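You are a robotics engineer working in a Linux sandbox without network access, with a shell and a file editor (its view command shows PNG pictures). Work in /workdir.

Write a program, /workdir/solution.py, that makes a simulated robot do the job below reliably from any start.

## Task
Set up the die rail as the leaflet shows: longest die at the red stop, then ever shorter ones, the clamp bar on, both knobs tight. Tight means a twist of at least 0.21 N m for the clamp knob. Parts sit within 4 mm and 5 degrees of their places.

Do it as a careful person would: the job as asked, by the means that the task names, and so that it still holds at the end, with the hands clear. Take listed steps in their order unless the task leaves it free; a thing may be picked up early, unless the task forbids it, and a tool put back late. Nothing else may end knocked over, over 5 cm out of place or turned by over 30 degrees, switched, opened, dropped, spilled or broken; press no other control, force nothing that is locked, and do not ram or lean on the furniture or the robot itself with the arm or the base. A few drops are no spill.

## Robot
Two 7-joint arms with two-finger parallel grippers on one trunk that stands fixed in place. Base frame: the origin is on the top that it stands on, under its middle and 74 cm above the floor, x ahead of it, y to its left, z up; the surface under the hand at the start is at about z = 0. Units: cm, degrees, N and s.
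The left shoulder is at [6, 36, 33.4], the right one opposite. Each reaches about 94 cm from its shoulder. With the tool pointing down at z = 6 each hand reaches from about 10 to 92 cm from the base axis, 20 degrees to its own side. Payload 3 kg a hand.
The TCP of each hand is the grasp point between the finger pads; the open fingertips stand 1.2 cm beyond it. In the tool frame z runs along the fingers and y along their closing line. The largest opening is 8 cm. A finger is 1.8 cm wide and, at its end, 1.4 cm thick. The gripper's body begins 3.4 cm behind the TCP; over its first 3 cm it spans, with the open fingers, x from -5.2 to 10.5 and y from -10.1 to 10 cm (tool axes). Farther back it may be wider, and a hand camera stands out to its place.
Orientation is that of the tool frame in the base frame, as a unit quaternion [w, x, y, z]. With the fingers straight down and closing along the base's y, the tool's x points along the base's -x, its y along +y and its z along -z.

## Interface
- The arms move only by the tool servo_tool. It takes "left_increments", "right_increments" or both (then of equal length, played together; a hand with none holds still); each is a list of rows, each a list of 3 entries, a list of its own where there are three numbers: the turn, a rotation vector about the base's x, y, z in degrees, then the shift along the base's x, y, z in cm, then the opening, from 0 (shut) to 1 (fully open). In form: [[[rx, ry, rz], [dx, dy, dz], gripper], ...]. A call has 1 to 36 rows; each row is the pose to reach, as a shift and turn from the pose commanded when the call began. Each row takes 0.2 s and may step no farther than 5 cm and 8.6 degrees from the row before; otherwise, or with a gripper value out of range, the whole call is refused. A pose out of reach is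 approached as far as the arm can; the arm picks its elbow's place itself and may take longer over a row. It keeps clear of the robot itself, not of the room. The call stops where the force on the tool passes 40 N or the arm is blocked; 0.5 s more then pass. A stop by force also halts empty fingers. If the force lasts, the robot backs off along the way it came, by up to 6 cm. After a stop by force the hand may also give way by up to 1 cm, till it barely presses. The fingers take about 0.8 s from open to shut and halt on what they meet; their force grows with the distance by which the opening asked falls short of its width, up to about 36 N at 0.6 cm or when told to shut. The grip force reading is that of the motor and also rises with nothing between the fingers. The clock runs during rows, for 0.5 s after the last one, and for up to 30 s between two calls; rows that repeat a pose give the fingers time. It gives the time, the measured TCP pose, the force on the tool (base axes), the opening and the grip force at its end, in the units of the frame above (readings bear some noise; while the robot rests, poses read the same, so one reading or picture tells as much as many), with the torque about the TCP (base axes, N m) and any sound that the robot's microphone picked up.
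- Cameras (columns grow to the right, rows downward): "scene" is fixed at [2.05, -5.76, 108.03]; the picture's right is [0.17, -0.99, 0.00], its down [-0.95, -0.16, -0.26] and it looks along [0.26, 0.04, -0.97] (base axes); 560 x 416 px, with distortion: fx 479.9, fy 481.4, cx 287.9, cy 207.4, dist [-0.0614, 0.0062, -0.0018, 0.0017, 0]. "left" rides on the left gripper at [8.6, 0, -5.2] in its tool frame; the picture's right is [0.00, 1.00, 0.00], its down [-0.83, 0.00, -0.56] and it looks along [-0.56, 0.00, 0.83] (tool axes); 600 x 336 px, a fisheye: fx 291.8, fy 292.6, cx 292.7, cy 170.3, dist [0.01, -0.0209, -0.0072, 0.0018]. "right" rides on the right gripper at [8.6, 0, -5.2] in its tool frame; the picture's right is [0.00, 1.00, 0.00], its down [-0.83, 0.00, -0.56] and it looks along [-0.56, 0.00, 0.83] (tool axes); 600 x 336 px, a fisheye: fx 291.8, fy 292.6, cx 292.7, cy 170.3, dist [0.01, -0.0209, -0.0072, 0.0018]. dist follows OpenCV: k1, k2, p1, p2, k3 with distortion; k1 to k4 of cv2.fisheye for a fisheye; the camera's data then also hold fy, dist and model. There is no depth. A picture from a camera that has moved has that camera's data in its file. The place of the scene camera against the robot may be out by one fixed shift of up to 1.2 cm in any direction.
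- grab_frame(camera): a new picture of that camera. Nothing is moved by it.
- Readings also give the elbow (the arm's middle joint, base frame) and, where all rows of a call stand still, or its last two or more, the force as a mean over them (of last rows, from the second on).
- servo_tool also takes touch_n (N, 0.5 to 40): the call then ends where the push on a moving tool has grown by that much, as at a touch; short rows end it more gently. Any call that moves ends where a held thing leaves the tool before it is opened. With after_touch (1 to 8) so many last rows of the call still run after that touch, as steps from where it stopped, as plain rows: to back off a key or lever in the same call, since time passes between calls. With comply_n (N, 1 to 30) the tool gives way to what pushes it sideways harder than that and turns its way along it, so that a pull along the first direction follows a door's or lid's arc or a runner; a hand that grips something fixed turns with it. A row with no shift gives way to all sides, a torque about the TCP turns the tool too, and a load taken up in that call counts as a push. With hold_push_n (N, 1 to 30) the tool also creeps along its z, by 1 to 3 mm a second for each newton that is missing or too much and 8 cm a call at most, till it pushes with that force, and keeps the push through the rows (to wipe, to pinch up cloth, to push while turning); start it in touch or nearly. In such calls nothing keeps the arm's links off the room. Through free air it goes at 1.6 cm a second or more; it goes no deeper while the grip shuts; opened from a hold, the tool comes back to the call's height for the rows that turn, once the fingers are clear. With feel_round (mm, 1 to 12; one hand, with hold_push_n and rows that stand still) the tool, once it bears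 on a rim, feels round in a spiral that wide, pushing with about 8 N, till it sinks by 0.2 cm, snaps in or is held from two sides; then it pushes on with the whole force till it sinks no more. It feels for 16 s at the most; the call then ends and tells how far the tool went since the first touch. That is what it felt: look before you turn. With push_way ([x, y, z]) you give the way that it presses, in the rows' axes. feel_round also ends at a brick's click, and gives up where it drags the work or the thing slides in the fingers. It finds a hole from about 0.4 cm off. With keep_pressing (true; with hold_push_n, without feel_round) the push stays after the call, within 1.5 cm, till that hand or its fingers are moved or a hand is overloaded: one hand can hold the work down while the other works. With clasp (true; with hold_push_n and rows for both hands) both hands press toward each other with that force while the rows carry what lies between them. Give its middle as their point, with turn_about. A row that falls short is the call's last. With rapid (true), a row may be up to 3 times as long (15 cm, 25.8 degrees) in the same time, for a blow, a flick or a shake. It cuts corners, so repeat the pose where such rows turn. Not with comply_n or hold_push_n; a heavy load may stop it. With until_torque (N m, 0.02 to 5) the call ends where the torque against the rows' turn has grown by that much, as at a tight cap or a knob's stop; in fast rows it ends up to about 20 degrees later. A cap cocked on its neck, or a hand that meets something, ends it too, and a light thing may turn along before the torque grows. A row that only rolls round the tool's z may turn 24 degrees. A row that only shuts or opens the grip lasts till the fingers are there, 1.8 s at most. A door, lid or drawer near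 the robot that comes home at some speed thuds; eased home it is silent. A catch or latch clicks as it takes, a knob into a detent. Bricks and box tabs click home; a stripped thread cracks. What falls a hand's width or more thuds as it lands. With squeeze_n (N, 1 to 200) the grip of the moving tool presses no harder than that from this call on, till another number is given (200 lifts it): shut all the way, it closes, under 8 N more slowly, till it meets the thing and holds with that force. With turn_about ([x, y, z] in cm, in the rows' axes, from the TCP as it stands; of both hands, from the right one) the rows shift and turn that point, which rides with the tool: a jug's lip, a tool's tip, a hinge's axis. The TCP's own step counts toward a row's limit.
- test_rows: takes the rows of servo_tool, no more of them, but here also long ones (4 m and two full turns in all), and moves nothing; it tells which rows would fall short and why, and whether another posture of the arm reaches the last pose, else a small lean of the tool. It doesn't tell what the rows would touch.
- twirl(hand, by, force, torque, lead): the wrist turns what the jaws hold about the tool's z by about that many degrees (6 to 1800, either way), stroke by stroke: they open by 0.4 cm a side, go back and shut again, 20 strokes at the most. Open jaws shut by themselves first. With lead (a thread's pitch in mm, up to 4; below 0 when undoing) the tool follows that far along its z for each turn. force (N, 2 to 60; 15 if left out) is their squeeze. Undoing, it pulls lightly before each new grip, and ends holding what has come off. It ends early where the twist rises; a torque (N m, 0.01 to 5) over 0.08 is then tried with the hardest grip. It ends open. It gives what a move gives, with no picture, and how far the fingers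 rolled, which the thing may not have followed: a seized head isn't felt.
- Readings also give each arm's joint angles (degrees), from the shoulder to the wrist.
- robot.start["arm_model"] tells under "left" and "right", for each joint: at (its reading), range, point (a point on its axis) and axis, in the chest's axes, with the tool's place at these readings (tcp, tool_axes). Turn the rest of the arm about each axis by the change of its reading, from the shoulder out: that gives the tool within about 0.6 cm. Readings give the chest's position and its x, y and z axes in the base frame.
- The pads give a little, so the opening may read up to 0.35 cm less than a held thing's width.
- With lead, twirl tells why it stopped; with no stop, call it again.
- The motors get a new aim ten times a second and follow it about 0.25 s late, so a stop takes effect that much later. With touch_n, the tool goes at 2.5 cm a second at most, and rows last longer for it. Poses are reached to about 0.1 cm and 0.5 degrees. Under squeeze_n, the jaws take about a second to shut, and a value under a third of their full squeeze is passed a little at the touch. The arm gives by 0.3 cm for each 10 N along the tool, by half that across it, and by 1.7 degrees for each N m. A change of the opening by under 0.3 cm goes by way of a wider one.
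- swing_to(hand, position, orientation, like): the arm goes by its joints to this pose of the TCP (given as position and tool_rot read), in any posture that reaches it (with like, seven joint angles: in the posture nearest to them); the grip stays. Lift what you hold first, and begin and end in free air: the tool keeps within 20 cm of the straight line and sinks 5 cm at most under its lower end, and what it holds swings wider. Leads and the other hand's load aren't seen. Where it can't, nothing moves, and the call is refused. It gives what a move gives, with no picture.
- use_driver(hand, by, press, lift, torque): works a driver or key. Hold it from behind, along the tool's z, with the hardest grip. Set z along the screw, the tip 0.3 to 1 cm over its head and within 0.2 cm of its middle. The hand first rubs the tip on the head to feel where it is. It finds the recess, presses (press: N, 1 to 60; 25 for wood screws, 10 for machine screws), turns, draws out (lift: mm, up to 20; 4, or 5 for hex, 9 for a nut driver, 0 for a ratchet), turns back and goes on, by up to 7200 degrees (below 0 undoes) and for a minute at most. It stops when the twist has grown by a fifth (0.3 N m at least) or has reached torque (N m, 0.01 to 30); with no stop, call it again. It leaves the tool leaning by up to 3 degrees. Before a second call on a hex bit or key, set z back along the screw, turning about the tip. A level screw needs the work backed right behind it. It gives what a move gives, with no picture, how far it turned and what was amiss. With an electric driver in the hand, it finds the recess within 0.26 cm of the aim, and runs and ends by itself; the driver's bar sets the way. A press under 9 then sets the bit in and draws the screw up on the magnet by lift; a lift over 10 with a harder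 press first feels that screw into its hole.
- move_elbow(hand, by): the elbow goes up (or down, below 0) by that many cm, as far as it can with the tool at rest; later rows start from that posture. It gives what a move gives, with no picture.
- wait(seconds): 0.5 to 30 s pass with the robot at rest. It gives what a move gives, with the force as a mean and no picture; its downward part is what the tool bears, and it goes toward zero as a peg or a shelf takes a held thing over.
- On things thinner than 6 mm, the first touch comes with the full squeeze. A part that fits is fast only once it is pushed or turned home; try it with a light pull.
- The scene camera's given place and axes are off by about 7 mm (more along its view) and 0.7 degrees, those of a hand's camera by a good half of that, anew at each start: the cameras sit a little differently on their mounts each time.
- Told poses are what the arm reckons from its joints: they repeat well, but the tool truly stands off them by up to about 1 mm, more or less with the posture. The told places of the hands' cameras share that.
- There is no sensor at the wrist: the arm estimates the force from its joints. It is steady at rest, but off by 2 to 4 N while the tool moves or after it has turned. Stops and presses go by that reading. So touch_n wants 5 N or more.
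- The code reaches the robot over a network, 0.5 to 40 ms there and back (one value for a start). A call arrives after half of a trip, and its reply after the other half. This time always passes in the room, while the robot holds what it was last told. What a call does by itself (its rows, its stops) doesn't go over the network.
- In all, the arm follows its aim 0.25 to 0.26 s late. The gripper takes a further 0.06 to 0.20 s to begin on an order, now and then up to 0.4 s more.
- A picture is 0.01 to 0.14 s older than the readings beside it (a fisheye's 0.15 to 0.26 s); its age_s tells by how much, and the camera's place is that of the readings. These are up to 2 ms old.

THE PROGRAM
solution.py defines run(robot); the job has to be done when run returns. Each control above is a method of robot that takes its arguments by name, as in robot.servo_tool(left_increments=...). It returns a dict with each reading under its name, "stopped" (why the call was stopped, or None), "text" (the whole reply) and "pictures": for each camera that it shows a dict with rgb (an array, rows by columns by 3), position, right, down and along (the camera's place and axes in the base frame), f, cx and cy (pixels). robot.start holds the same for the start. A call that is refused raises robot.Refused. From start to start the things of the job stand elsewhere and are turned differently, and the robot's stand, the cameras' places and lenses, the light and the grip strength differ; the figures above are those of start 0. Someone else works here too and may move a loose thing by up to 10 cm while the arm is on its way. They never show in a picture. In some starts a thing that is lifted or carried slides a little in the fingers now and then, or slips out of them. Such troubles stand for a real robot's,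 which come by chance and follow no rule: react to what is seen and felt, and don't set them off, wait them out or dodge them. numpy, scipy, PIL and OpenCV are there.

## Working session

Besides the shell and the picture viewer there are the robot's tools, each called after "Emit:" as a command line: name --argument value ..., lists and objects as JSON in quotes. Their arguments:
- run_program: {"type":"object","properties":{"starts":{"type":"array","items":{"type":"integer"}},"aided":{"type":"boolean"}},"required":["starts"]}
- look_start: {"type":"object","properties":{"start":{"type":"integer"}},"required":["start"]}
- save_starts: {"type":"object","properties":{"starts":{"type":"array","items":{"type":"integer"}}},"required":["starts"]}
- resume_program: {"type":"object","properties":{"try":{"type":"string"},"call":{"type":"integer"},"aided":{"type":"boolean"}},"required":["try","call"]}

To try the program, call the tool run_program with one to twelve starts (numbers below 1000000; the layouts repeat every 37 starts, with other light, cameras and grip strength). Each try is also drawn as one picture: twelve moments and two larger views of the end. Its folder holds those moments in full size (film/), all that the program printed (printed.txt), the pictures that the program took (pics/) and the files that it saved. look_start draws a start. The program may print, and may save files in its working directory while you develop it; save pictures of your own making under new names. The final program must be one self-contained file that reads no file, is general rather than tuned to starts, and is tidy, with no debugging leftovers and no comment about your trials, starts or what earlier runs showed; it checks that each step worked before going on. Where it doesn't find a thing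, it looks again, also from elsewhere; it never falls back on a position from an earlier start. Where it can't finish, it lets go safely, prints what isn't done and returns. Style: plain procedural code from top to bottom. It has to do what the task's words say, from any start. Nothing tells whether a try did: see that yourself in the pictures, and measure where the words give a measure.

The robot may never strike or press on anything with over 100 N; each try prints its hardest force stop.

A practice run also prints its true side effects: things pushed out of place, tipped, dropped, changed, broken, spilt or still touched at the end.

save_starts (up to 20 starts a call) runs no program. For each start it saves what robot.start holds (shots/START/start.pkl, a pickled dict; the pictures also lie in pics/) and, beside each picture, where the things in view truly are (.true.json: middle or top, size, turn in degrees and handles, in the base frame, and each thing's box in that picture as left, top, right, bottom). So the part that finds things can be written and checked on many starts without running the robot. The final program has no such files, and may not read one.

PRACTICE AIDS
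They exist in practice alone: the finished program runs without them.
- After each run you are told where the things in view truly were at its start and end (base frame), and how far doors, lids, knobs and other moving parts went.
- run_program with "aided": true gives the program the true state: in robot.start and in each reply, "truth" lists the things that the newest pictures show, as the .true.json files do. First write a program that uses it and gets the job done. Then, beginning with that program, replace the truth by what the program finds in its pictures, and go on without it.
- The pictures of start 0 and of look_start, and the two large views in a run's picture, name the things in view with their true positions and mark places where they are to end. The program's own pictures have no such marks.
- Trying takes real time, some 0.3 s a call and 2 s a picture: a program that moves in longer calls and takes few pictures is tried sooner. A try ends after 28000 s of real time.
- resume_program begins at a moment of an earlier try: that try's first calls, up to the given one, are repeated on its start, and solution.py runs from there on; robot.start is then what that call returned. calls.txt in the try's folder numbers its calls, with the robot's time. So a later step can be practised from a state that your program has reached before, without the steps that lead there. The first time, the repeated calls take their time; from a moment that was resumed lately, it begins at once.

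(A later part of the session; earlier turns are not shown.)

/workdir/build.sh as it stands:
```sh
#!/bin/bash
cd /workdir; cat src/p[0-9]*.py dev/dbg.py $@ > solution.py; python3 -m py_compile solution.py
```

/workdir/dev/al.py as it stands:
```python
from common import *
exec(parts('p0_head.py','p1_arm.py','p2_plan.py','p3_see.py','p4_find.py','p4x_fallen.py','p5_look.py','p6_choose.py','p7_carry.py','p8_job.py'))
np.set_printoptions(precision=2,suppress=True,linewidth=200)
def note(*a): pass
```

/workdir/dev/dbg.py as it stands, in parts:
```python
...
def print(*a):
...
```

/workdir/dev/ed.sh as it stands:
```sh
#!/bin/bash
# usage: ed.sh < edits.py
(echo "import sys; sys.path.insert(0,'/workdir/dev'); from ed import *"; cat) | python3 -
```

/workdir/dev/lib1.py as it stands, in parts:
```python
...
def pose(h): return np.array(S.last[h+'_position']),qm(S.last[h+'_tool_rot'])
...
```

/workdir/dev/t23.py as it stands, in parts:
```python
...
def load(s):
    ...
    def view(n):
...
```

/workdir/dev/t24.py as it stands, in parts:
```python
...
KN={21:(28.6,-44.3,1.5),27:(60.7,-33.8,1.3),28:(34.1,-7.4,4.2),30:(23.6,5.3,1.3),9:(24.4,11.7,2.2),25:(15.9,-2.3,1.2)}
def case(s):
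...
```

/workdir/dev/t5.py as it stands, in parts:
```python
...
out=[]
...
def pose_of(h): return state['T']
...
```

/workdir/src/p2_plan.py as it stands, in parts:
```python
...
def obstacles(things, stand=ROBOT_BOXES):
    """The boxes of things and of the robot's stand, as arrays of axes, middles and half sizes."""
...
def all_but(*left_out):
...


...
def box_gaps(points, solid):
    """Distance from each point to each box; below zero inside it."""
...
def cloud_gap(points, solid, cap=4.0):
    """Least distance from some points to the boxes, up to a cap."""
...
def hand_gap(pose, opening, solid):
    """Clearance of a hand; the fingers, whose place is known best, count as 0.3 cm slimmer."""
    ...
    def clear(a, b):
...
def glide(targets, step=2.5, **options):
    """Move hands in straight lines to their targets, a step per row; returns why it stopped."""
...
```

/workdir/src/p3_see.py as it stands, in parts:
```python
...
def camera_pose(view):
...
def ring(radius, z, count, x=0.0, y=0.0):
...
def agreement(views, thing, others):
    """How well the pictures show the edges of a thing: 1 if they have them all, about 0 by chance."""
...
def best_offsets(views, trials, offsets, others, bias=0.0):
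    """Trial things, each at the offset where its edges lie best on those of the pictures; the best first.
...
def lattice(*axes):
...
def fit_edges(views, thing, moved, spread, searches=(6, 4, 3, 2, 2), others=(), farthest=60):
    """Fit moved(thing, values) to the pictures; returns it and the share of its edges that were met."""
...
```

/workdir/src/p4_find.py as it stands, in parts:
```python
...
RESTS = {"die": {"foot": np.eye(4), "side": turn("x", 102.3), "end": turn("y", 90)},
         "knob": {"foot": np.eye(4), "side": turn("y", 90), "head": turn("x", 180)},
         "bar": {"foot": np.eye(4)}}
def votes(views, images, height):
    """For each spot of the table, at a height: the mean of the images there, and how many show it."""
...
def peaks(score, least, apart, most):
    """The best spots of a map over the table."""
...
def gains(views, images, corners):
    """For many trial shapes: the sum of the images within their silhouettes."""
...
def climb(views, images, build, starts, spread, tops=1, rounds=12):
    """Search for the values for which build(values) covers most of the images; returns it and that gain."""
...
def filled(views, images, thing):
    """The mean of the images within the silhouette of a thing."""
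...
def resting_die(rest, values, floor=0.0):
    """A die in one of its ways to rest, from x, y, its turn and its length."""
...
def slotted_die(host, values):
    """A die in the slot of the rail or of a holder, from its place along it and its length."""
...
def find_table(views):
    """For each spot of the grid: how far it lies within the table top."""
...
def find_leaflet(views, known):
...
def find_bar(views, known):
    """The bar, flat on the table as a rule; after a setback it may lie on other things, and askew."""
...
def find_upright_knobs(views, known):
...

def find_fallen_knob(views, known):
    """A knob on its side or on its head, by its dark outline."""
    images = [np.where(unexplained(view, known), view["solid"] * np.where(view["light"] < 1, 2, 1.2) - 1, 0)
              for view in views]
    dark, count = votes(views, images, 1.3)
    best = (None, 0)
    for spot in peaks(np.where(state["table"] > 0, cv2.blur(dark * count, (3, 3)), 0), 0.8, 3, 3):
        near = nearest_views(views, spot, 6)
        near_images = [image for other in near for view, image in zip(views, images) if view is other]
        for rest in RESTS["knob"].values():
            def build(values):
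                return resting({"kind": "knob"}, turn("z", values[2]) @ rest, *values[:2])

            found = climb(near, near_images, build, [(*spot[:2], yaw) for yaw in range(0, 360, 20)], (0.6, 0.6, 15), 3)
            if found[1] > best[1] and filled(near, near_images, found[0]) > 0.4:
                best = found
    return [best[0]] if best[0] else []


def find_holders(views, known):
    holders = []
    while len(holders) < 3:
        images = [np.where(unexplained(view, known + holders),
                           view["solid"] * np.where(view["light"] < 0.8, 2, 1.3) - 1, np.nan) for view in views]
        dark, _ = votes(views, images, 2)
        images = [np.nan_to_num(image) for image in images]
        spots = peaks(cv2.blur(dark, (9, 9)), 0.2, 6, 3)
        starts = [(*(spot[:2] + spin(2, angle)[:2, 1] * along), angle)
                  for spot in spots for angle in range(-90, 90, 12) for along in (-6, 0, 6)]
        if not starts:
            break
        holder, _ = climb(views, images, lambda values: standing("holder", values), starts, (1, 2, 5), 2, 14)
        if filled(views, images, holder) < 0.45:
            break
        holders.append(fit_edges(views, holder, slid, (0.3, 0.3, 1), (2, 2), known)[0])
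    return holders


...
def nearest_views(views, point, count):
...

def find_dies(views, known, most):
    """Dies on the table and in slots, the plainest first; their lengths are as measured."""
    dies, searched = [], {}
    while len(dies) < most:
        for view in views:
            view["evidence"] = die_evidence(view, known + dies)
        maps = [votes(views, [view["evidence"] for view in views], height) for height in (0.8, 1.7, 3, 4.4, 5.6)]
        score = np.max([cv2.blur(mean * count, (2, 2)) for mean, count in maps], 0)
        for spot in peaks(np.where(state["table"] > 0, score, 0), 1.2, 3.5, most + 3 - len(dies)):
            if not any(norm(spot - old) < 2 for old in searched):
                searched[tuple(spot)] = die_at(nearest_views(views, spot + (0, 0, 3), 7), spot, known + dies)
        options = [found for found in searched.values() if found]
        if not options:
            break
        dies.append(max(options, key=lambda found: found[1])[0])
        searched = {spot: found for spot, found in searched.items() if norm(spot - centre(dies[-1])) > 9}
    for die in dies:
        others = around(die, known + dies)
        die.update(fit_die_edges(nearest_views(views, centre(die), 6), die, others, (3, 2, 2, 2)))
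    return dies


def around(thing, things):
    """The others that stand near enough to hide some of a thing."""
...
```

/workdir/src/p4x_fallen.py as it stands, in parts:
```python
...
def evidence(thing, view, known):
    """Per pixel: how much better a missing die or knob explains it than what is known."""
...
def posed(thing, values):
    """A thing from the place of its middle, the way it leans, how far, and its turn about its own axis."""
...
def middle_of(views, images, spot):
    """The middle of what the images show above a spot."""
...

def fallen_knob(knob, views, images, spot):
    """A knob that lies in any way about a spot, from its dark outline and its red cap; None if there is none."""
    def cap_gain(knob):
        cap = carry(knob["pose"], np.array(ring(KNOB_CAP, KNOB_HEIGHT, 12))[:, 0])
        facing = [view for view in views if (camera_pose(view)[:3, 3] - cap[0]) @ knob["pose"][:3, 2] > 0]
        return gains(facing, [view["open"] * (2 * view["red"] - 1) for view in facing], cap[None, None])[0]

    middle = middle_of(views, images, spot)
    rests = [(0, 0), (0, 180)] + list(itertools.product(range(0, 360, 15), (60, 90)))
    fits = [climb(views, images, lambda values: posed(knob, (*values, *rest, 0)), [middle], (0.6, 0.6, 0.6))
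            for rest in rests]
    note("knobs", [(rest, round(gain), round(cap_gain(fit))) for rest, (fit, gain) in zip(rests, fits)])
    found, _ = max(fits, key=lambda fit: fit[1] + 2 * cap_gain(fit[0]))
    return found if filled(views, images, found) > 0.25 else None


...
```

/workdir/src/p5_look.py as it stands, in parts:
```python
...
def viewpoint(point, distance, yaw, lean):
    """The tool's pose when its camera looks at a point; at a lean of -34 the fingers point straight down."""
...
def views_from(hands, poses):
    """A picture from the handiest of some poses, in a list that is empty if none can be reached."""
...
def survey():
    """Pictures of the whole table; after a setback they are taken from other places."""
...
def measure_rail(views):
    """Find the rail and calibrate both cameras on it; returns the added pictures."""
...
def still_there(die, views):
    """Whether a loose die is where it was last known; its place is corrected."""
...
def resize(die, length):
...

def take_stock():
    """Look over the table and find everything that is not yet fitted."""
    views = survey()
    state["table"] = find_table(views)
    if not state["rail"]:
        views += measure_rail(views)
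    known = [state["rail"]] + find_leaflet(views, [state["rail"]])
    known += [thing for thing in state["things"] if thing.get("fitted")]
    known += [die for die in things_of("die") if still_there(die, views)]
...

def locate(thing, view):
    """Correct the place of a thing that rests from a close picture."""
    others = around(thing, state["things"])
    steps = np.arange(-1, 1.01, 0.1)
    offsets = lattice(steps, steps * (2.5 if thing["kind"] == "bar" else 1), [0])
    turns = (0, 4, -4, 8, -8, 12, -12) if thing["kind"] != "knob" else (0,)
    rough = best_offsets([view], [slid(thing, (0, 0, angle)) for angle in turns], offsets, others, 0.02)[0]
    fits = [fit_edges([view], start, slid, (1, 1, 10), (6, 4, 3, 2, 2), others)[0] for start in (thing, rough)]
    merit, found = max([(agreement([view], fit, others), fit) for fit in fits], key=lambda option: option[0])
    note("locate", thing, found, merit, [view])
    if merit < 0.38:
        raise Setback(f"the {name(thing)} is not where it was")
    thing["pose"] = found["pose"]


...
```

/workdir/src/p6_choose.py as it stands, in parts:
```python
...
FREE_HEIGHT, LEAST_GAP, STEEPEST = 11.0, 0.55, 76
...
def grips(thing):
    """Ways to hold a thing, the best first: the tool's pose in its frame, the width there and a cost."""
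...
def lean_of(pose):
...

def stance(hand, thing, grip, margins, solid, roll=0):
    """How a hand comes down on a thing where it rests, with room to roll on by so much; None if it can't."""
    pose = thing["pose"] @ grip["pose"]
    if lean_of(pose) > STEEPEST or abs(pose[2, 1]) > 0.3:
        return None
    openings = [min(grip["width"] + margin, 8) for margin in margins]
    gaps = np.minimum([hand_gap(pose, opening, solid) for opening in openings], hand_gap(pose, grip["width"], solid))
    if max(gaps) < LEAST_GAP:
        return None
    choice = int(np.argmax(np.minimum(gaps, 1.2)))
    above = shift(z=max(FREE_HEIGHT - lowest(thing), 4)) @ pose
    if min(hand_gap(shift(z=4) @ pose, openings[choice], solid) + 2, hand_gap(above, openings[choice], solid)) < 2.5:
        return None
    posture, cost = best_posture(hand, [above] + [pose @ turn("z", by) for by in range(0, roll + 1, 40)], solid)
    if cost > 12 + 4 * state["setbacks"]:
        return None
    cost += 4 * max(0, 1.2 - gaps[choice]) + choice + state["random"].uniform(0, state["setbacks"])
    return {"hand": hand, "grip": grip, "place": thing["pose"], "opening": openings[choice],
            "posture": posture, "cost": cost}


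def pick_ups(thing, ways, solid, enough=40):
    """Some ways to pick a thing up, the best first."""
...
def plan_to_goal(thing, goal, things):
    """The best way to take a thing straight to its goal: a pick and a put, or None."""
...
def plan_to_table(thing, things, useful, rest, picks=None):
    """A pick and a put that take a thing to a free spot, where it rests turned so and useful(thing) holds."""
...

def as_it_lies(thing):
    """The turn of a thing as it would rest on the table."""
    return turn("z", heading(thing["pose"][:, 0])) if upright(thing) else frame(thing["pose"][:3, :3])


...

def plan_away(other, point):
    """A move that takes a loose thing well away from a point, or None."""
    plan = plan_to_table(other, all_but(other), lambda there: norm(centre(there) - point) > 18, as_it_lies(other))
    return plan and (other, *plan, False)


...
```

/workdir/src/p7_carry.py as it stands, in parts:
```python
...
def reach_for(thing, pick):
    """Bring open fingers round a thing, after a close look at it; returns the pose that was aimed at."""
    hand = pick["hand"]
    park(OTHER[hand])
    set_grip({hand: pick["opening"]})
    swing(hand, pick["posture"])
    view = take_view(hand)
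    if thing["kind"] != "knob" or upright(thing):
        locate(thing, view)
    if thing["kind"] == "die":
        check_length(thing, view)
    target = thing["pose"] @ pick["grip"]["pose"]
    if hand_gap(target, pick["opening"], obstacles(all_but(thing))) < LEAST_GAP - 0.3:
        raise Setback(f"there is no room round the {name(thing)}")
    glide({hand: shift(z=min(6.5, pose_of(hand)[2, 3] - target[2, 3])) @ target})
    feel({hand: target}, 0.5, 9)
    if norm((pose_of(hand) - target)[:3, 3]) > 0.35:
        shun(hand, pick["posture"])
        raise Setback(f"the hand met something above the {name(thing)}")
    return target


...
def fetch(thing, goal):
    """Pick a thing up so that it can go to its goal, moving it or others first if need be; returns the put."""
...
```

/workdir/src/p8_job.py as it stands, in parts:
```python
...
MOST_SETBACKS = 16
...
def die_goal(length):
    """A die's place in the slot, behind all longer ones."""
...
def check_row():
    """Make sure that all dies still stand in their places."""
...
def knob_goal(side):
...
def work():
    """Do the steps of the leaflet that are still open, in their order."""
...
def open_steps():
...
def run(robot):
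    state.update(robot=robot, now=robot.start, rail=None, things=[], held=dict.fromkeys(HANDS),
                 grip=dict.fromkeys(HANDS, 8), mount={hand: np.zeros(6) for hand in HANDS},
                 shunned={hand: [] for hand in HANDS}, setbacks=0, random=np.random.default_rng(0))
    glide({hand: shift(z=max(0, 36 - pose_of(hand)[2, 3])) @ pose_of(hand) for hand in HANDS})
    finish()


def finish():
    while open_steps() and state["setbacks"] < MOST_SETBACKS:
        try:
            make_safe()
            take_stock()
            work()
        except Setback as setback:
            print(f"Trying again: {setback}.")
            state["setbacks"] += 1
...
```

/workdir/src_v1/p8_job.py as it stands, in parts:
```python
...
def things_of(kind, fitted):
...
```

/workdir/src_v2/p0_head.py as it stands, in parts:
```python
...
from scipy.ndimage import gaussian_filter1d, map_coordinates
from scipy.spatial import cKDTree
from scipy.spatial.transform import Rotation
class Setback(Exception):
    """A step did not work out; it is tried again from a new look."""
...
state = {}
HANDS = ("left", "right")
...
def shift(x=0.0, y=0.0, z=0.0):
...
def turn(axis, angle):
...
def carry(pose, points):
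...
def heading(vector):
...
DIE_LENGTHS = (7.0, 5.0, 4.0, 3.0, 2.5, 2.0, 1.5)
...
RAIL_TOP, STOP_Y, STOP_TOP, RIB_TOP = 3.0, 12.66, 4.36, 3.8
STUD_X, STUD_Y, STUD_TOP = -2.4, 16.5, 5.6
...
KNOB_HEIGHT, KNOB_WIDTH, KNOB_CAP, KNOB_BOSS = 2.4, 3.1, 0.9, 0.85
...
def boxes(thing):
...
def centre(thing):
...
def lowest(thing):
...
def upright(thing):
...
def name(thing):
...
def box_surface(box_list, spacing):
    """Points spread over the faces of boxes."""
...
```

```bash
cd /workdir/dev && ./ed.sh <<'E'
cut('p4_find.py','def find_fallen_knob','def find_holders','')
sub('p4_find.py','''        maps = [votes(views, [view["evidence"] for view in views], height) for height in (0.8, 1.7, 3, 4.4, 5.6)]
        score = np.max([cv2.blur(mean * count, (2, 2)) for mean, count in maps], 0)
        for spot in peaks(np.where(state["table"] > 0, score, 0), 1.2, 3.5, most + 3 - len(dies)):
''','''        for spot in likely_spots(views, [view["evidence"] for view in views], 1.2, most + 3 - len(dies)):
''')
sub('p4_find.py','def find_dies(','''def likely_spots(views, images, least, most):
    """The spots of the table above which most of the images show something."""
    maps = [votes(views, images, height) for height in (0.8, 1.7, 3, 4.4, 5.6)]
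    score = np.max([cv2.blur(mean * count, (2, 2)) for mean, count in maps], 0)
    return peaks(np.where(state["table"] > 0, score, 0), least, 3.5, most)


def find_dies(''')
cut('p4x_fallen.py','def fallen_knob',None,'''def fallen_knob(knob, views, spot, known):
    """A knob that lies in any way about a spot, from its dark outline and its red cap, and how sure that is."""
    def cap_gain(knob):
        cap = carry(knob["pose"], np.array(ring(KNOB_CAP, KNOB_HEIGHT, 12))[:, 0])
        facing = [view for view in views if (camera_pose(view)[:3, 3] - cap[0]) @ knob["pose"][:3, 2] > 0]
        return gains(facing, [view["open"] * (2 * view["red"] - 1) for view in facing], cap[None, None])[0]

    images = [evidence(knob, view, known) for view in views]
    middle = middle_of(views, images, spot)
    rests = [(0, 0), (0, 180)] + list(itertools.product(range(0, 360, 15), (60, 90)))
    fits = [climb(views, images, lambda values: posed(knob, (*values, *rest, 0)), [middle], (0.6, 0.6, 0.6))
            for rest in rests]
    found, _ = max(fits, key=lambda fit: fit[1] + 2 * cap_gain(fit[0]))
    note("knobs", centre(found).round(1), round(found["pose"][2, 2], 2), round(filled(views, images, found), 2))
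    return found, filled(views, images, found) / 0.18


def fallen_die(die, views, spot, known):
    """A die that lies in any way about a spot, from its outline and its edges, and how sure that is."""
    images = [evidence(die, view, known) for view in views]
    middle = middle_of(views, images, spot)
    fits = []
    for _ in range(12):
        starts = [(*middle, *angles) for angles in state["random"].uniform(0, 360, (60, 3))]
        fits.append(climb(views, images, lambda values: posed(die, values), starts, [0.6] * 3 + [18] * 3, rounds=22))
    roughs = [fit for fit, _ in sorted(fits, key=lambda fit: -fit[1])[:8]]
    others = around(roughs[0], known)
    hosts = [host for host in others
             if host["kind"] in ("rail", "holder") and box_gaps(spot, obstacles([host], [])).min() < 3]
    steps = np.arange(-4.4, 4.41, 0.2)
    for floor in [0] + [boxes(host)[0, 1, 2] for host in hosts]:
        trials = [resting_die(rest, (*spot[:2], yaw, die["length"]), floor)
                  for rest in RESTS["die"] for yaw in range(0, 180 if rest == "foot" else 360, 6)]
        roughs += best_offsets(views, trials, lattice(steps, steps, [0]), [])[:5]
    for host in hosts:
        slotted = slotted_die(host, (carry(inv(host["pose"]), spot)[1], die["length"]))
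        roughs += best_offsets(views, [slotted], steps[:, None] * host["pose"][:3, 1], others)
    fits = [fit_edges(views, rough, tumbled, [0.3] * 3 + [5] * 3, (5, 4, 3, 2, 2), others)[0] for rough in roughs]
    solid = obstacles(others, [])
    fits = [(fit, agreement(views, fit, others) / 0.44) for fit in fits
            if lowest(fit) > -0.4 and cloud_gap(carry(fit["pose"], box_surface(boxes(fit), 1)), solid) > -0.4]
    note("dies", name(die), spot.round(1), sorted([round(merit * 0.44, 2) for _, merit in fits])[::-1][:8])
    return max(fits + [(die, 0)], key=lambda fit: fit[1])
''')
cut('p5_look.py','def take_stock','def locate','''def missing_parts():
    """The dies and knobs whose place is not known."""
    lengths = [thing.get("length") for thing in state["things"]]
    knobs = len(things_of("knob") + things_of("knob", True))
    return ([{"kind": "die", "length": length} for length in DIE_LENGTHS if length not in lengths]
            + [{"kind": "knob"} for _ in range(2 - knobs)])


def search(views):
    """Look closely for missing parts: where the pictures hint at them, then along the rail and the holders."""
    missing = missing_parts()
    spots = likely_spots(views, [evidence(missing[0], view, state["things"]) for view in views], 0.8, len(missing) + 2)
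    spots += [carry(state["rail"]["pose"], (-1, along, 0)) for along in (0, 8, -8, 16, -16)]
    spots += [carry(holder["pose"], (0, along, 0)) for holder in things_of("holder") for along in (0, 8, -8)]
    note("spots", np.round(spots)[:, :2].tolist())
    while spots and missing_parts():
        close = []
        for yaw in range(0, 360, 90):
            close += views_from(HANDS, [viewpoint(spots[0] + (0, 0, 2), 25, yaw + off, lean)
                                        for off in (0, 25, -25) for lean in (-45, -30)])
        while close and missing_parts():
            options = [(fallen_die if thing["kind"] == "die" else fallen_knob)(thing, close, spots[0], state["things"])
                       for thing in missing_parts()]
            sure = [option for option in options if option[1] > 1]
            if not sure:
                break
            state["things"].append(max(sure, key=lambda option: (option[0]["kind"], -option[1]))[0])
        spots.pop(0)


def take_stock():
    """Look over the table and find everything that is not yet fitted."""
    views = survey()
    state["table"] = find_table(views)
    if not state["rail"]:
        views += measure_rail(views)
    known = [state["rail"]] + find_leaflet(views, [state["rail"]])
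    known += [thing for thing in state["things"] if thing.get("fitted")]
    known += [die for die in things_of("die") if not die.get("lost") and still_there(die, views)]
    if not things_of("bar", True):
        known += find_bar(views, known)
    known += find_upright_knobs(views, known)[:2 - len(things_of("knob", True))]
    state["things"] = known + find_holders(views, known)

    lengths = [thing["length"] for thing in missing_parts() if thing["kind"] == "die"]
    for holder in things_of("holder") if missing_parts() else []:
        views += views_from(HANDS, [viewpoint(centre(holder), 33, heading(holder["pose"][:, 0]) + yaw, -50)
                                    for yaw in (0, 20, -20, 180, 160, 200)])
    if len(lengths) > 2:
        dies = find_dies(views, state["things"], len(lengths))
        misfits = np.abs(np.subtract.outer([die["length"] for die in dies], lengths)) ** 2
        for i, j in zip(*linear_sum_assignment(np.minimum(misfits, 0.3))):
            if misfits[i, j] < 0.25:
                resize(dies[i], lengths[j])
                state["things"].append(dies[i])
    if missing_parts():
        search(views)
    note("stock", [])
    if missing_parts():
        state["vain searches"] += 1
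        check_row()
        raise Setback(f"the {name(missing_parts()[0])} is not to be seen")
    if not things_of("bar") + things_of("bar", True):
        raise Setback("the bar is not to be seen")


''')
sub('p5_look.py','''max(sure, key=lambda option: (option[0]["kind"], -option[1]))[0]''','''max(sure, key=lambda option: (option[0]["kind"] == "die", option[1]))[0]''')
sub('p5_look.py','''    if merit < 0.38:
''','''    if merit < 0.38:
        thing["lost"] = True
''')
sub('p0_head.py','from scipy.spatial import cKDTree','from scipy.optimize import linear_sum_assignment\nfrom scipy.spatial import cKDTree')
sub('p8_job.py','''    while open_steps() and state["setbacks"] < MOST_SETBACKS:''','''    while open_steps() and state["setbacks"] < MOST_SETBACKS and state["vain searches"] < 2:''')
sub('p8_job.py','''setbacks=0, random=np.random.default_rng(0))
''','''setbacks=0, random=np.random.default_rng(0))
    state["vain searches"] = 0
''')
cut('p6_choose.py','def as_it_lies','def plan_away','''def rests_of(thing):
    """The ways in which a thing can rest on the table, the nearest to how it lies first."""
    rests = [rest @ turn("z", yaw) for way, rest in RESTS[thing["kind"]].items()
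             for yaw in ((0,) if way in ("foot", "head") else (0, 180))]
    return sorted(rests, key=lambda rest: -rest[2, :3] @ thing["pose"][2, :3])


def plan_towards(thing, goal, things, moves=3):
    """The first of some moves that take a thing to its goal: a pick, a put and whether that is the goal."""
    plan = plan_to_goal(thing, goal, things) if upright(thing) else None
    if plan:
        return (*plan, True)
    steps = [(np.eye(4), 1)]
    if not upright(thing):
        steps += [(rest, 2) for rest in rests_of(thing) if rest[2, 2] < 0.9]
    for rest, more in steps:
        if more < moves:
            plan = plan_to_table(thing, things, lambda there: plan_towards(there, goal, things, more), rest)
            if plan:
                return (*plan, False)
    return None


''')
sub('p6_choose.py','as_it_lies(other)','rests_of(other)[0]')
sub('p7_carry.py','as_it_lies(thing)','rests_of(thing)[0]')
sub('p6_choose.py','def stance(','''def drawn_up(pose, height):
    """A tool pose lifted square to its closing line, so that open fingers pass what lies between them."""
    return shift(*height * ((0, 0, 1) - pose[2, 1] * pose[:3, 1])) @ pose


def stance(''')
sub('p6_choose.py','abs(pose[2, 1]) > 0.3','abs(pose[2, 1]) > (0.3 if lowest(thing) < 1e-6 else 0.65)')
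sub('p6_choose.py','hand_gap(shift(z=4) @ pose, openings','hand_gap(drawn_up(pose, 4), openings')
sub('p7_carry.py','glide({hand: shift(z=min(6.5, pose_of(hand)[2, 3] - target[2, 3])) @ target})','glide({hand: drawn_up(target, min(6.5, pose_of(hand)[2, 3] - target[2, 3]))})')
E
cat common.py; cat > t25.py <<'E'
from t23 import *
import al
from t24 import case, draw, KN
def note(tag,*a): print('    ',tag,*a)
al.note=note
if __name__=='__main__':
  for s in eval(sys.argv[1]):
    D,S,V,known=case(s); F=[]; ims=[]
    for kind,L,c,a,b in D['close']:
        if c[2]<0: continue
        vs=[v for v in V if a<v['n']<=b]
        if kind=='knob': c=np.array(KN[s]); vs=nearest_views(V,c,5)
        th=dict(kind=kind,**({'length':L} if L else {})); t0=time.time()
        sp=c*(1,1,0)+(0.8,-0.7,0); f,m=(fallen_knob if kind=='knob' else fallen_die)(th,vs,sp,known)
        print(s,name(th),c,len(vs),'|',(centre(f)-c),round(np.degrees(np.arccos(f['pose'][2,2]))),'low',round(lowest(f),2),round(m,2),f'{time.time()-t0:.0f}s',flush=True)
        F.append(f)
    pickle.dump(F,open(f'/tmp/F{s}.pkl','wb'))
    n0,n1,n2=D['n']; far=[v for v in V if v['n']<=n2-2]
    for f in F:
        k=known+[g for g in F if g is not f]
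        sp=likely_spots(far,[evidence(f,v,k) for v in far],0.8,5)
        print('  rank',name(f),centre(f),[round(norm((p-centre(f))[:2]),1) for p in sp],flush=True)
E
export OMP_NUM_THREADS=1 OPENBLAS_NUM_THREADS=1
(python3 t25.py 21,27,28 > a.txt 2>&1 & python3 t25.py 30,9,25 > b.txt 2>&1; wait); grep -v '^     ' a.txt b.txt -h
```

```text
import pickle,glob,json,sys,time
def parts(*names): return ''.join(open('/workdir/src/'+n).read() for n in names)
def snaps(d):
    import cv2
    out=[]
    for f in sorted(glob.glob(d+'/s[0-9]*.pkl')):
        s=pickle.load(open(f,'rb')); s['pic']['rgb']=cv2.imdecode(s['pic']['rgb'],1); s['file']=f; out.append(s)
    return out
LEN={'seventy':7,'fifty':5,'forty':4,'thirty':3,'twenty five':2.5,'twenty':2,'fifteen':1.5}
def truth(ss):
    out={}
    for s in ss:
        for t in s['now'].get('truth',[]) or []:
            t=t if isinstance(t,dict) else None
            if t: out[(t['name'],tuple(t['centre']))]=t
    return list(out.values())
21 knob [ 28.6 -44.3   1.5] 5 | [ 0.07  0.06 -0.05] 90 low -0.0 4.64 2s
21 30 mm die [7.8 0.6 1.5] 3 | [0.04 0.08 0.12] 90 low 0.11 1.41 6s
21 15 mm die [32.2  7.8  3.8] 4 | [-0.04  0.04  0.  ] 90 low 3.02 1.34 13s
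21 40 mm die [33.  -2.8  4.3] 4 | [-0.04 -0.03 -0.02] 102 low 2.94 1.56 17s
21 25 mm die [38.9  8.4  1.3] 4 | [ 0.02  0.   -0.05] 90 low -0.03 1.42 8s
  rank knob [ 28.67 -44.24   1.45] [np.float64(0.3), np.float64(57.8), np.float64(87.5), np.float64(41.8), np.float64(47.9)]
  rank 30 mm die [7.84 0.68 1.62] [np.float64(1.2), np.float64(49.2), np.float64(45.5), np.float64(37.7), np.float64(2.6)]
  rank 15 mm die [32.16  7.84  3.8 ] [np.float64(42.6), np.float64(38.6), np.float64(12.4), np.float64(35.5), np.float64(37.4)]
  rank 40 mm die [32.96 -2.83  4.28] [np.float64(53.1), np.float64(49.1), np.float64(18.1), np.float64(46.0), np.float64(48.0)]
  rank 25 mm die [38.92  8.4   1.25] [np.float64(0.6), np.float64(44.6), np.float64(40.8), np.float64(6.0), np.float64(37.4)]
27 knob [ 60.7 -33.8   1.3] 5 | [-0.1   0.08 -0.1 ] 60 low -0.08 3.93 3s
27 20 mm die [17.9  2.9  1. ] 4 | [-0.01  0.05  0.04] 89 low -0.01 1.24 9s
27 30 mm die [44.3 28.2  1.3] 4 | [ 0.09 -0.1  -0.22] 101 low -0.31 1.24 9s
27 15 mm die [38.3  8.6  0.8] 4 | [-0.17  0.01 -0.19] 91 low -0.19 1.26 8s
27 40 mm die [43.2 -5.3  1.3] 4 | [-0.18  0.13 -0.  ] 102 low -0.05 1.48 11s
  rank knob [ 60.6  -33.72   1.2 ] [np.float64(0.5), np.float64(54.8), np.float64(54.4), np.float64(81.0), np.float64(48.8)]
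  rank 20 mm die [17.89  2.95  1.04] [np.float64(1.1), np.float64(2.6), np.float64(20.2), np.float64(32.0), np.float64(44.7)]
  rank 30 mm die [44.39 28.1   1.08] [np.float64(2.4), np.float64(1.3), np.float64(20.0), np.float64(66.5), np.float64(20.4)]
  rank 15 mm die [38.13  8.61  0.61] [np.float64(0.7), np.float64(3.2), np.float64(47.0), np.float64(36.7), np.float64(11.2)]
  rank 40 mm die [43.02 -5.17  1.3 ] [np.float64(2.3), np.float64(1.8), np.float64(2.2), np.float64(15.9), np.float64(41.5)]
28 knob [34.1 -7.4  4.2] 5 | [ 0.23 -0.06 -0.31] 180 low 2.69 1.5 3s
28 25 mm die [  8.6 -15.1   1.3] 2 | [-0.04  0.01  0.01] 90 low 0.05 1.5 5s
28 50 mm die [ 15.2 -30.9   1.3] 2 | [ 0.02 -0.04  0.13] 101 low 0.07 1.79 5s
28 40 mm die [38.7 58.7  1.3] 4 | [-0.08 -0.1   0.08] 102 low 0.03 1.52 10s
28 15 mm die [ 32.8 -15.6   4.3] 4 | [ 0.06 -0.09  0.09] 102 low 3.05 1.22 13s
  rank knob [34.33 -7.46  3.89] [np.float64(1.2), np.float64(21.0), np.float64(44.1), np.float64(43.4), np.float64(10.5)]
  rank 25 mm die [  8.56 -15.09   1.31] [np.float64(1.6), np.float64(2.2), np.float64(43.1), np.float64(12.9), np.float64(64.9)]
  rank 50 mm die [ 15.22 -30.94   1.43] [np.float64(1.7), np.float64(2.2), np.float64(3.0), np.float64(59.4), np.float64(7.3)]
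  rank 40 mm die [38.62 58.6   1.38] [np.float64(2.3), np.float64(2.0), np.float64(2.0), np.float64(43.3), np.float64(91.7)]
  rank 15 mm die [ 32.86 -15.69   4.39] [np.float64(2.1), np.float64(50.3), np.float64(27.3), np.float64(60.7), np.float64(37.0)]
30 50 mm die [19.3 37.9  1.3] 1 | [-0.04 -0.03  0.08] 102 low 0.04 1.86 3s
30 15 mm die [ 28.1 -28.2   0.8] 4 | [-0.1  -0.03  0.06] 90 low 0.1 1.46 7s
30 knob [23.6  5.3  1.3] 5 | [-0.02 -0.11  0.02] 60 low 0.03 4.01 2s
30 40 mm die [10.7 24.5  1.7] 2 | [ 0.01 -0.03  0.03] 83 low 0.05 1.61 5s
  rank 50 mm die [19.26 37.87  1.38] [np.float64(2.4), np.float64(2.7), np.float64(1.8), np.float64(3.6), np.float64(21.6)]
  rank 15 mm die [ 28.   -28.23   0.86] [np.float64(1.6), np.float64(2.1), np.float64(82.9), np.float64(60.0), np.float64(57.5)]
  rank knob [23.58  5.19  1.32] [np.float64(0.8), np.float64(21.6), np.float64(27.8), np.float64(12.5), np.float64(26.0)]
  rank 40 mm die [10.71 24.47  1.73] [np.float64(0.7), np.float64(3.1), np.float64(4.6), np.float64(37.4), np.float64(23.7)]
9 25 mm die [42.7 39.7  1.3] 4 | [-0.13 -0.08  0.15] 102 low 0.1 1.57 8s
9 15 mm die [ 32.9 -32.8   0.8] 4 | [-0.07 -0.02  0.01] 90 low 0.05 1.4 7s
9 knob [24.4 11.7  2.2] 5 | [ 0.   -0.03  0.03] 0 low 1.03 1.42 2s
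9 70 mm die [11.6 -7.1  1.3] 3 | [-0.01  0.02  0.07] 102 low -0.0 1.62 10s
9 40 mm die [50.1 17.2  1.3] 4 | [-0.13 -0.    0.14] 103 low 0.08 1.53 10s
  rank 25 mm die [42.57 39.62  1.45] [np.float64(1.6), np.float64(2.0), np.float64(35.8), np.float64(75.5), np.float64(23.9)]
  rank 15 mm die [ 32.83 -32.82   0.81] [np.float64(2.5), np.float64(1.4), np.float64(66.0), np.float64(25.4), np.float64(57.0)]
  rank knob [24.4  11.67  2.23] [np.float64(0.3), np.float64(12.6), np.float64(10.8), np.float64(6.3), np.float64(31.0)]
  rank 70 mm die [11.59 -7.08  1.37] [np.float64(3.0), np.float64(1.1), np.float64(3.4), np.float64(4.0), np.float64(4.6)]
  rank 40 mm die [49.97 17.2   1.44] [np.float64(1.9), np.float64(1.9), np.float64(43.0), np.float64(61.3), np.float64(6.0)]
25 knob [15.9 -2.3  1.2] 5 | [ 0.1  -0.    0.09] 180 low 0.09 2.9 3s
25 50 mm die [47.7 -4.9  1.3] 4 | [ 0.02  0.   -0.02] 102 low -0.06 1.41 13s
25 25 mm die [26.3 28.4  1.3] 3 | [-0.02  0.09 -0.01] 102 low -0.06 1.61 8s
25 15 mm die [ 23.1 -36.1   0.8] 2 | [-0.17  0.03  0.07] 90 low 0.1 1.57 4s
25 30 mm die [34.8 -4.9  4.3] 4 | [-0.01  0.01 -0.  ] 102 low 2.94 1.21 17s
  rank knob [16.   -2.3   1.29] [np.float64(0.5), np.float64(21.9), np.float64(15.0), np.float64(45.1), np.float64(38.7)]
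  rank 50 mm die [47.72 -4.9   1.28] [np.float64(1.8), np.float64(2.9), np.float64(2.1), np.float64(51.5), np.float64(50.2)]
  rank 25 mm die [26.28 28.49  1.29] [np.float64(1.5), np.float64(2.0), np.float64(17.4), np.float64(18.6), np.float64(16.4)]
  rank 15 mm die [ 22.93 -36.07   0.87] [np.float64(1.1), np.float64(2.5), np.float64(81.2), np.float64(81.2), np.float64(51.3)]
  rank 30 mm die [34.79 -4.89  4.3 ] [np.float64(2.5), np.float64(49.4), np.float64(48.9), np.float64(18.9), np.float64(45.9)]
```

```bash
cd /workdir/dev && ./ed.sh <<'E'
sub('p6_choose.py','abs(pose[2, 1]) > (0.3 if lowest(thing) < 1e-6 else 0.65)','abs(pose[2, 1]) > 0.65')
sub('p6_choose.py','''    cost += 4 * max(0, 1.2 - gaps[choice]) + choice + state["random"].uniform(0, state["setbacks"])
''','''    cost += 4 * max(0, 1.2 - gaps[choice]) + choice + 12 * abs(pose[2, 1])
    cost += state["random"].uniform(0, state["setbacks"])
''')
E
cat > t26.py <<'E'
from t5 import *
import t5
def fit_knob(k,side):
    for i in range(4):
        try: fetch(k,knob_goal(side)); break
        except Setback as e:
            out.append(f'SETBACK {e} {centre(k).round()}')
            if 'rolled' not in str(e): break
    k.update(pose=knob_goal(side)['places'][0],fitted=True,side=side,tight=True)
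t5.start_knob=fit_knob
for s in eval(sys.argv[1]):
    D=pickle.load(open(f'../runs/024_start{s}/drops.pkl','rb')); state.clear(); state.update(D['state']); state['table']=np.pad(state['table'],((144-len(state['table']),0),(0,0)),mode='edge')
    state['things']=[t for t in state['things'] if not t.get('dummy')]+pickle.load(open(f'/tmp/F{s}.pkl','rb')); state['setbacks']=1
    t0=time.time(); out.clear(); work()
    print(s,f'{time.time()-t0:.0f}s'); [print('    ',o) for o in out]; sys.stdout.flush()
E
export OMP_NUM_THREADS=1 OPENBLAS_NUM_THREADS=1
(timeout 570 python3 t26.py 21,27,28 > a.txt 2>&1 & timeout 570 python3 t26.py 30,9,25 > b.txt 2>&1; wait); cat a.txt b.txt
```

```text
21 37s
     25 mm die@[39.0, 8.0]: l w3.0 at[-0.8, 0.0, 1.5] lean15 c2.1 -> [53.0, 31.0] lean15 c0.5
     FAIL no way to take hold of the 40 mm die [33. -3.  4.]
     30 mm die@[8.0, 1.0]: l w1.6 at[-0.8, 0.0, 4.6] lean30 c3.5 -> [45.0, -9.0] lean60 c1.2
     25 mm die@[51.0, 30.0]: l w1.6 at[-0.7, 0.0, 4.1] lean50 c4.0 -> [51.0, 30.0] lean40 c0.2
     FAIL no way to take hold of the 15 mm die [32.  8.  4.]
     SETBACK no way to take hold of the knob [ 29. -44.   1.]
27 37s
     40 mm die@[43.0, -5.0]: l w4.0 at[0.0, 0.8, 3.8] lean2 c2.3 -> [48.0, 45.0] lean2 c0.5
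     40 mm die@[51.0, 45.0]: l w4.0 at[0.0, 0.8, 4.6] lean32 c3.0 -> [51.0, 45.0] lean70 c0.5
     30 mm die@[44.0, 28.0]: l w3.0 at[-0.0, -0.8, 3.9] lean12 c4.5 -> [48.0, 42.0] lean12 c1.2
     30 mm die@[51.0, 42.0]: l w3.0 at[-0.0, -0.8, 4.6] lean32 c3.7 -> [51.0, 42.0] lean70 c0.8
     20 mm die@[18.0, 3.0]: l w5.2 at[-0.8, 0.1, 2.6] lean14 c4.2 -> [15.0, -6.0] lean15 c1.7
     20 mm die@[15.0, -9.0]: r w1.6 at[-0.8, 0.0, 4.0] lean30 c13.9 -> [15.0, -12.0] lean60 c1.1
     FAIL no way to take hold of the 15 mm die [38.  9.  1.]
     knob@[61.0, -34.0]: r w3.1 at[-0.1, 0.0, 2.0] lean45 c4.5 -> [57.0, -33.0] lean15 c0.5
28 31s
     FAIL no way to take hold of the 50 mm die [ 15. -31.   1.]
     40 mm die@[39.0, 59.0]: l w4.0 at[0.0, 0.8, 4.0] lean42 c6.3 -> [47.0, 52.0] lean42 c1.9
     40 mm die@[48.0, 54.0]: l w4.0 at[0.0, 0.8, 4.6] lean32 c3.2 -> [48.0, 54.0] lean70 c0.0
     25 mm die@[9.0, -15.0]: l w1.6 at[-0.8, 0.0, 3.8] lean10 c2.3 -> [49.0, -25.0] lean10 c0.1
     25 mm die@[51.0, -24.0]: r w1.6 at[-0.8, 0.0, 4.6] lean20 c0.9 -> [51.0, -24.0] lean70 c0.3
     FAIL no way to take hold of the 15 mm die [ 33. -16.   4.]
     SETBACK no way to take hold of the knob [34. -7.  4.]
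30 21s
     FAIL no way to take hold of the 50 mm die [19. 38.  1.]
     FAIL no way to take hold of the 40 mm die [11. 24.  2.]
     15 mm die@[28.0, -28.0]: l w1.6 at[-0.8, 0.0, 4.6] lean20 c6.5 -> [48.0, -21.0] lean70 c2.2
     knob@[24.0, 5.0]: r w3.1 at[-0.2, 0.0, 2.0] lean30 c2.9 -> [18.0, 6.0] lean30 c1.0
9 30s
     70 mm die@[12.0, -7.0]: l w7.0 at[-0.0, -0.8, 3.8] lean8 c3.9 -> [14.0, -10.0] lean8 c1.8
     70 mm die@[15.0, -12.0]: l w7.0 at[-0.0, -0.8, 4.6] lean32 c3.6 -> [15.0, -18.0] lean70 c1.4
     40 mm die@[50.0, 17.0]: l w4.0 at[0.0, 0.8, 4.0] lean43 c5.5 -> [50.0, 28.0] lean42 c2.1
     40 mm die@[51.0, 30.0]: l w4.0 at[0.0, 0.8, 4.6] lean32 c2.4 -> [51.0, 30.0] lean70 c0.3
     25 mm die@[43.0, 40.0]: l w2.5 at[0.0, 0.8, 4.6] lean32 c3.6 -> [51.0, 36.0] lean70 c0.3
     15 mm die@[33.0, -33.0]: r w1.6 at[-0.8, 0.0, 4.0] lean30 c4.7 -> [51.0, -42.0] lean60 c0.2
     FAIL no way to take hold of the bar [24.  9.  0.]
25 30s
     30 mm die@[35.0, -5.0]: r w3.0 at[0.0, 0.8, 4.0] lean42 c4.2 -> [49.0, -37.0] lean42 c2.0
     50 mm die@[48.0, -5.0]: r w5.0 at[-0.0, -0.8, 4.0] lean22 c4.5 -> [15.0, 18.0] lean22 c2.3
     50 mm die@[18.0, 18.0]: r w5.0 at[-0.0, -0.8, 4.6] lean32 c3.1 -> [15.0, 15.0] lean70 c2.6
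     30 mm die@[51.0, -36.0]: r w3.0 at[0.0, 0.8, 4.6] lean32 c2.6 -> [51.0, -36.0] lean70 c0.5
     25 mm die@[26.0, 28.0]: r w2.5 at[0.0, 0.8, 4.6] lean32 c5.5 -> [51.0, 36.0] lean70 c2.8
     20 mm die@[23.0, 31.0]: r w2.0 at[-0.0, -0.2, 4.2] lean30 c0.4 -> [51.0, 39.0] lean30 c0.4
     15 mm die@[23.0, -36.0]: l w5.2 at[-0.8, 0.1, 2.6] lean16 c5.6 -> [50.0, -35.0] lean15 c2.5
     15 mm die@[51.0, -33.0]: r w1.6 at[-0.8, 0.0, 4.0] lean30 c5.7 -> [54.0, -33.0] lean60 c0.4
     SETBACK no way to take hold of the knob [16. -2.  1.]
```

```bash
cd /workdir && for d in runs/0{1[0-9],2[0-1]}_start*; do n=$(grep -c '>>>' $d/log.txt 2>/dev/null); echo "$d $(grep '>>>' $d/log.txt 2>/dev/null| cut -c5-80 | sed 's/Trying again: //' | head -5| tr '\n' '|')"; done | cut -c1-260
cd dev; cat > t27.py <<'E'
from t5 import *
import t5, collections
def load(s):
    D=pickle.load(open(f'../runs/024_start{s}/drops.pkl','rb')); state.clear(); state.update(D['state']); state['table']=np.pad(state['table'],((144-len(state['table']),0),(0,0)),mode='edge')
    base=[t for t in state['things'] if not t.get('dummy')]; F=pickle.load(open(f'/tmp/F{s}.pkl','rb')); state['setbacks']=1
    return base,F
def only(base,f):
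    """the realistic scene: longer dies fitted, f fallen, the rest where it was"""
    L=f.get('length',0); K=[dict(t) for t in base if not (t['kind']=='die' and t['length']>L)]
    K+=[dict(kind='die',length=l,pose=die_goal(l)['places'][0],fitted=True) for l in DIE_LENGTHS if l>L]
    if not L:
        for t in K:
            if t['kind']=='bar': t.update(pose=state['rail']['pose']@shift(STUD_X,0,RIB_TOP),fitted=True)
    f=dict(f); state['things']=K+[f]; return f
if __name__=='__main__':
  for s in eval(sys.argv[1]):
    base,F=load(s)
    for f0 in F:
        f=only(base,f0); solid=obstacles(all_but(f)); G=grips(f)
        if cloud_gap(carry(f['pose'],box_surface(boxes(f),1)),solid)<-0.4: print(s,name(f),'(overlaps the row)'); continue
        a=[g for g in G if lean_of(f['pose']@g['pose'])<=STEEPEST and abs((f['pose']@g['pose'])[2,1])<0.65]
        b=[g for g in a if max(min(hand_gap(f['pose']@g['pose'],min(g['width']+m,8),solid),hand_gap(f['pose']@g['pose'],g['width'],solid)) for m in (2.6,1.3))>=LEAST_GAP]
        P=pick_ups(f,b,solid,400); out.clear(); t0=time.time(); res='ok'
        goal=die_goal(f['length']) if f['kind']=='die' else knob_goal(1)
        for i in range(4):
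            try: fetch(f,goal); res='ok'; break
            except Setback as e:
                res='FAIL '+str(e)
                if 'rolled' not in res: break
        print(s,name(f0),centre(f0).round(1),'tilt',round(np.degrees(np.arccos(f0['pose'][2,2]))),'grips',len(a),'room',len(b),'picks',len(P),res,len(out),f'{time.time()-t0:.0f}s',flush=True)
E
export OMP_NUM_THREADS=1 OPENBLAS_NUM_THREADS=1
(timeout 570 python3 t27.py 21,27,28 > a.txt 2>&1 & timeout 570 python3 t27.py 30,9,25 > b.txt 2>&1; wait); cat a.txt b.txt
```

```text
runs/010_start0 
runs/010_start13 
runs/010_start15 
runs/010_start17 
runs/010_start2 
runs/010_start20 
runs/010_start22 
runs/010_start26 
runs/010_start32 
runs/010_start33 
runs/010_start35 
runs/010_start9 
runs/011_start21 
runs/012_start21 
runs/012_start7 
runs/013_start21 
runs/014_start21 
runs/015_start21 
runs/016_start21 
runs/017_start23 
runs/018_start0 288.8 the fingers missed the 30 mm die.|430.8 the 30 mm die has slipped.|666.6 swing_to was refused: it found no way there; nothing mov|810.5 swing_to was refused: it found no way there; nothing mov|1026.8 the bar has slipped.|
runs/018_start13 137.0 swing_to was refused: it found no way there; nothing mov|138.6 swing_to was refused: it found no way there; nothing mov|212.8 swing_to was refused: it found no way there; nothing mov|214.3 swing_to was refused: it found no way there; not
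runs/018_start2 177.9 swing_to was refused: it found no way there; nothing mov|321.5 the 40 mm die has slipped.|400.4 swing_to was refused: it found no way there; nothing mov|542.4 the left arm was stopped on its way: stopped (left hand)|597.8 not all dies are
runs/018_start34 113.0 swing_to was refused: it found no way there; nothing mov|158.1 swing_to was refused: it found no way there; nothing mov|200.3 swing_to was refused: it found no way there; nothing mov|251.7 the hand met something above the 70 mm die.|307.
runs/018_start5 241.8 swing_to was refused: it found no way there; nothing mov|550.7 the right hand can't reach its end of the bar.|595.0 the right hand can't reach its end of the bar.|641.4 the right hand can't reach its end of the bar.|687.0 the right hand c
runs/018_start7 166.3 the hand met something above the 50 mm die.|239.4 the hand met something above the 50 mm die.|288.9 the hand met something above the 50 mm die.|340.4 the hand met something above the 50 mm die.|389.6 the hand met something above the 50 mm
runs/019_start34 
runs/020_start2 
runs/021_start13 
21 knob [ 28.7 -44.2   1.5] tilt 90 grips 58 room 12 picks 4 FAIL no way to take hold of the knob 0 14s
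21 30 mm die [7.8 0.7 1.6] tilt 90 grips 234 room 5 picks 6 ok 1 2s
21 15 mm die (overlaps the row)
21 40 mm die [33.  -2.8  4.3] tilt 102 grips 190 room 0 picks 0 FAIL no way to take hold of the 40 mm die 0 10s
21 25 mm die [38.9  8.4  1.2] tilt 90 grips 230 room 7 picks 14 ok 2 5s
27 knob [ 60.6 -33.7   1.2] tilt 60 grips 62 room 11 picks 11 ok 1 2s
27 20 mm die [17.9  3.   1. ] tilt 89 grips 232 room 5 picks 8 ok 2 4s
27 30 mm die [44.4 28.1  1.1] tilt 101 grips 188 room 9 picks 18 ok 2 3s
27 15 mm die [38.1  8.6  0.6] tilt 91 grips 242 room 0 picks 0 FAIL no way to take hold of the 15 mm die 0 6s
27 40 mm die [43.  -5.2  1.3] tilt 102 grips 190 room 11 picks 22 ok 2 3s
28 knob (overlaps the row)
28 25 mm die [  8.6 -15.1   1.3] tilt 90 grips 236 room 53 picks 26 ok 2 4s
28 50 mm die [ 15.2 -30.9   1.4] tilt 101 grips 182 room 0 picks 0 FAIL no way to take hold of the 50 mm die 0 6s
28 40 mm die [38.6 58.6  1.4] tilt 102 grips 190 room 35 picks 35 ok 2 3s
28 15 mm die [ 32.9 -15.7   4.4] tilt 102 grips 194 room 0 picks 0 FAIL no way to take hold of the 15 mm die 0 5s
30 50 mm die [19.3 37.9  1.4] tilt 102 grips 182 room 0 picks 0 FAIL no way to take hold of the 50 mm die 0 7s
30 15 mm die [ 28.  -28.2   0.9] tilt 90 grips 242 room 29 picks 26 ok 1 1s
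30 knob [23.6  5.2  1.3] tilt 60 grips 62 room 7 picks 7 ok 1 3s
30 40 mm die [10.7 24.5  1.7] tilt 83 grips 214 room 0 picks 0 FAIL no way to take hold of the 40 mm die 0 7s
9 25 mm die [42.6 39.6  1.4] tilt 102 grips 194 room 8 picks 8 ok 1 1s
9 15 mm die [ 32.8 -32.8   0.8] tilt 90 grips 242 room 49 picks 49 ok 1 2s
9 knob [24.4 11.7  2.2] tilt 0 grips 132 room 27 picks 27 ok 0 0s
9 70 mm die [11.6 -7.1  1.4] tilt 102 grips 174 room 6 picks 7 ok 2 6s
9 40 mm die [50.  17.2  1.4] tilt 103 grips 190 room 22 picks 44 ok 2 3s
25 knob [16.  -2.3  1.3] tilt 180 grips 132 room 53 picks 58 FAIL no way to take hold of the knob 0 13s
25 50 mm die [47.7 -4.9  1.3] tilt 102 grips 182 room 13 picks 26 ok 2 3s
25 25 mm die [26.3 28.5  1.3] tilt 102 grips 194 room 11 picks 11 ok 1 1s
25 15 mm die [ 22.9 -36.1   0.9] tilt 90 grips 242 room 24 picks 5 ok 2 3s
25 30 mm die (overlaps the row)
```

```bash
cd /workdir && ls src/p[0-9]*.py && ./build.sh && grep -n "^def \(evidence\|fallen_die\|viewpoint\|find_dies\)" solution.py
```

```text
src/p0_head.py
src/p1_arm.py
src/p2_plan.py
src/p3_see.py
src/p4_find.py
src/p4x_fallen.py
src/p5_look.py
src/p6_choose.py
src/p7_carry.py
src/p8_job.py
1074:def find_dies(views, known, most):
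1140:def evidence(thing, view, known):
1184:def fallen_die(die, views, spot, known):
1217:def viewpoint(point, distance, yaw, lean):
```

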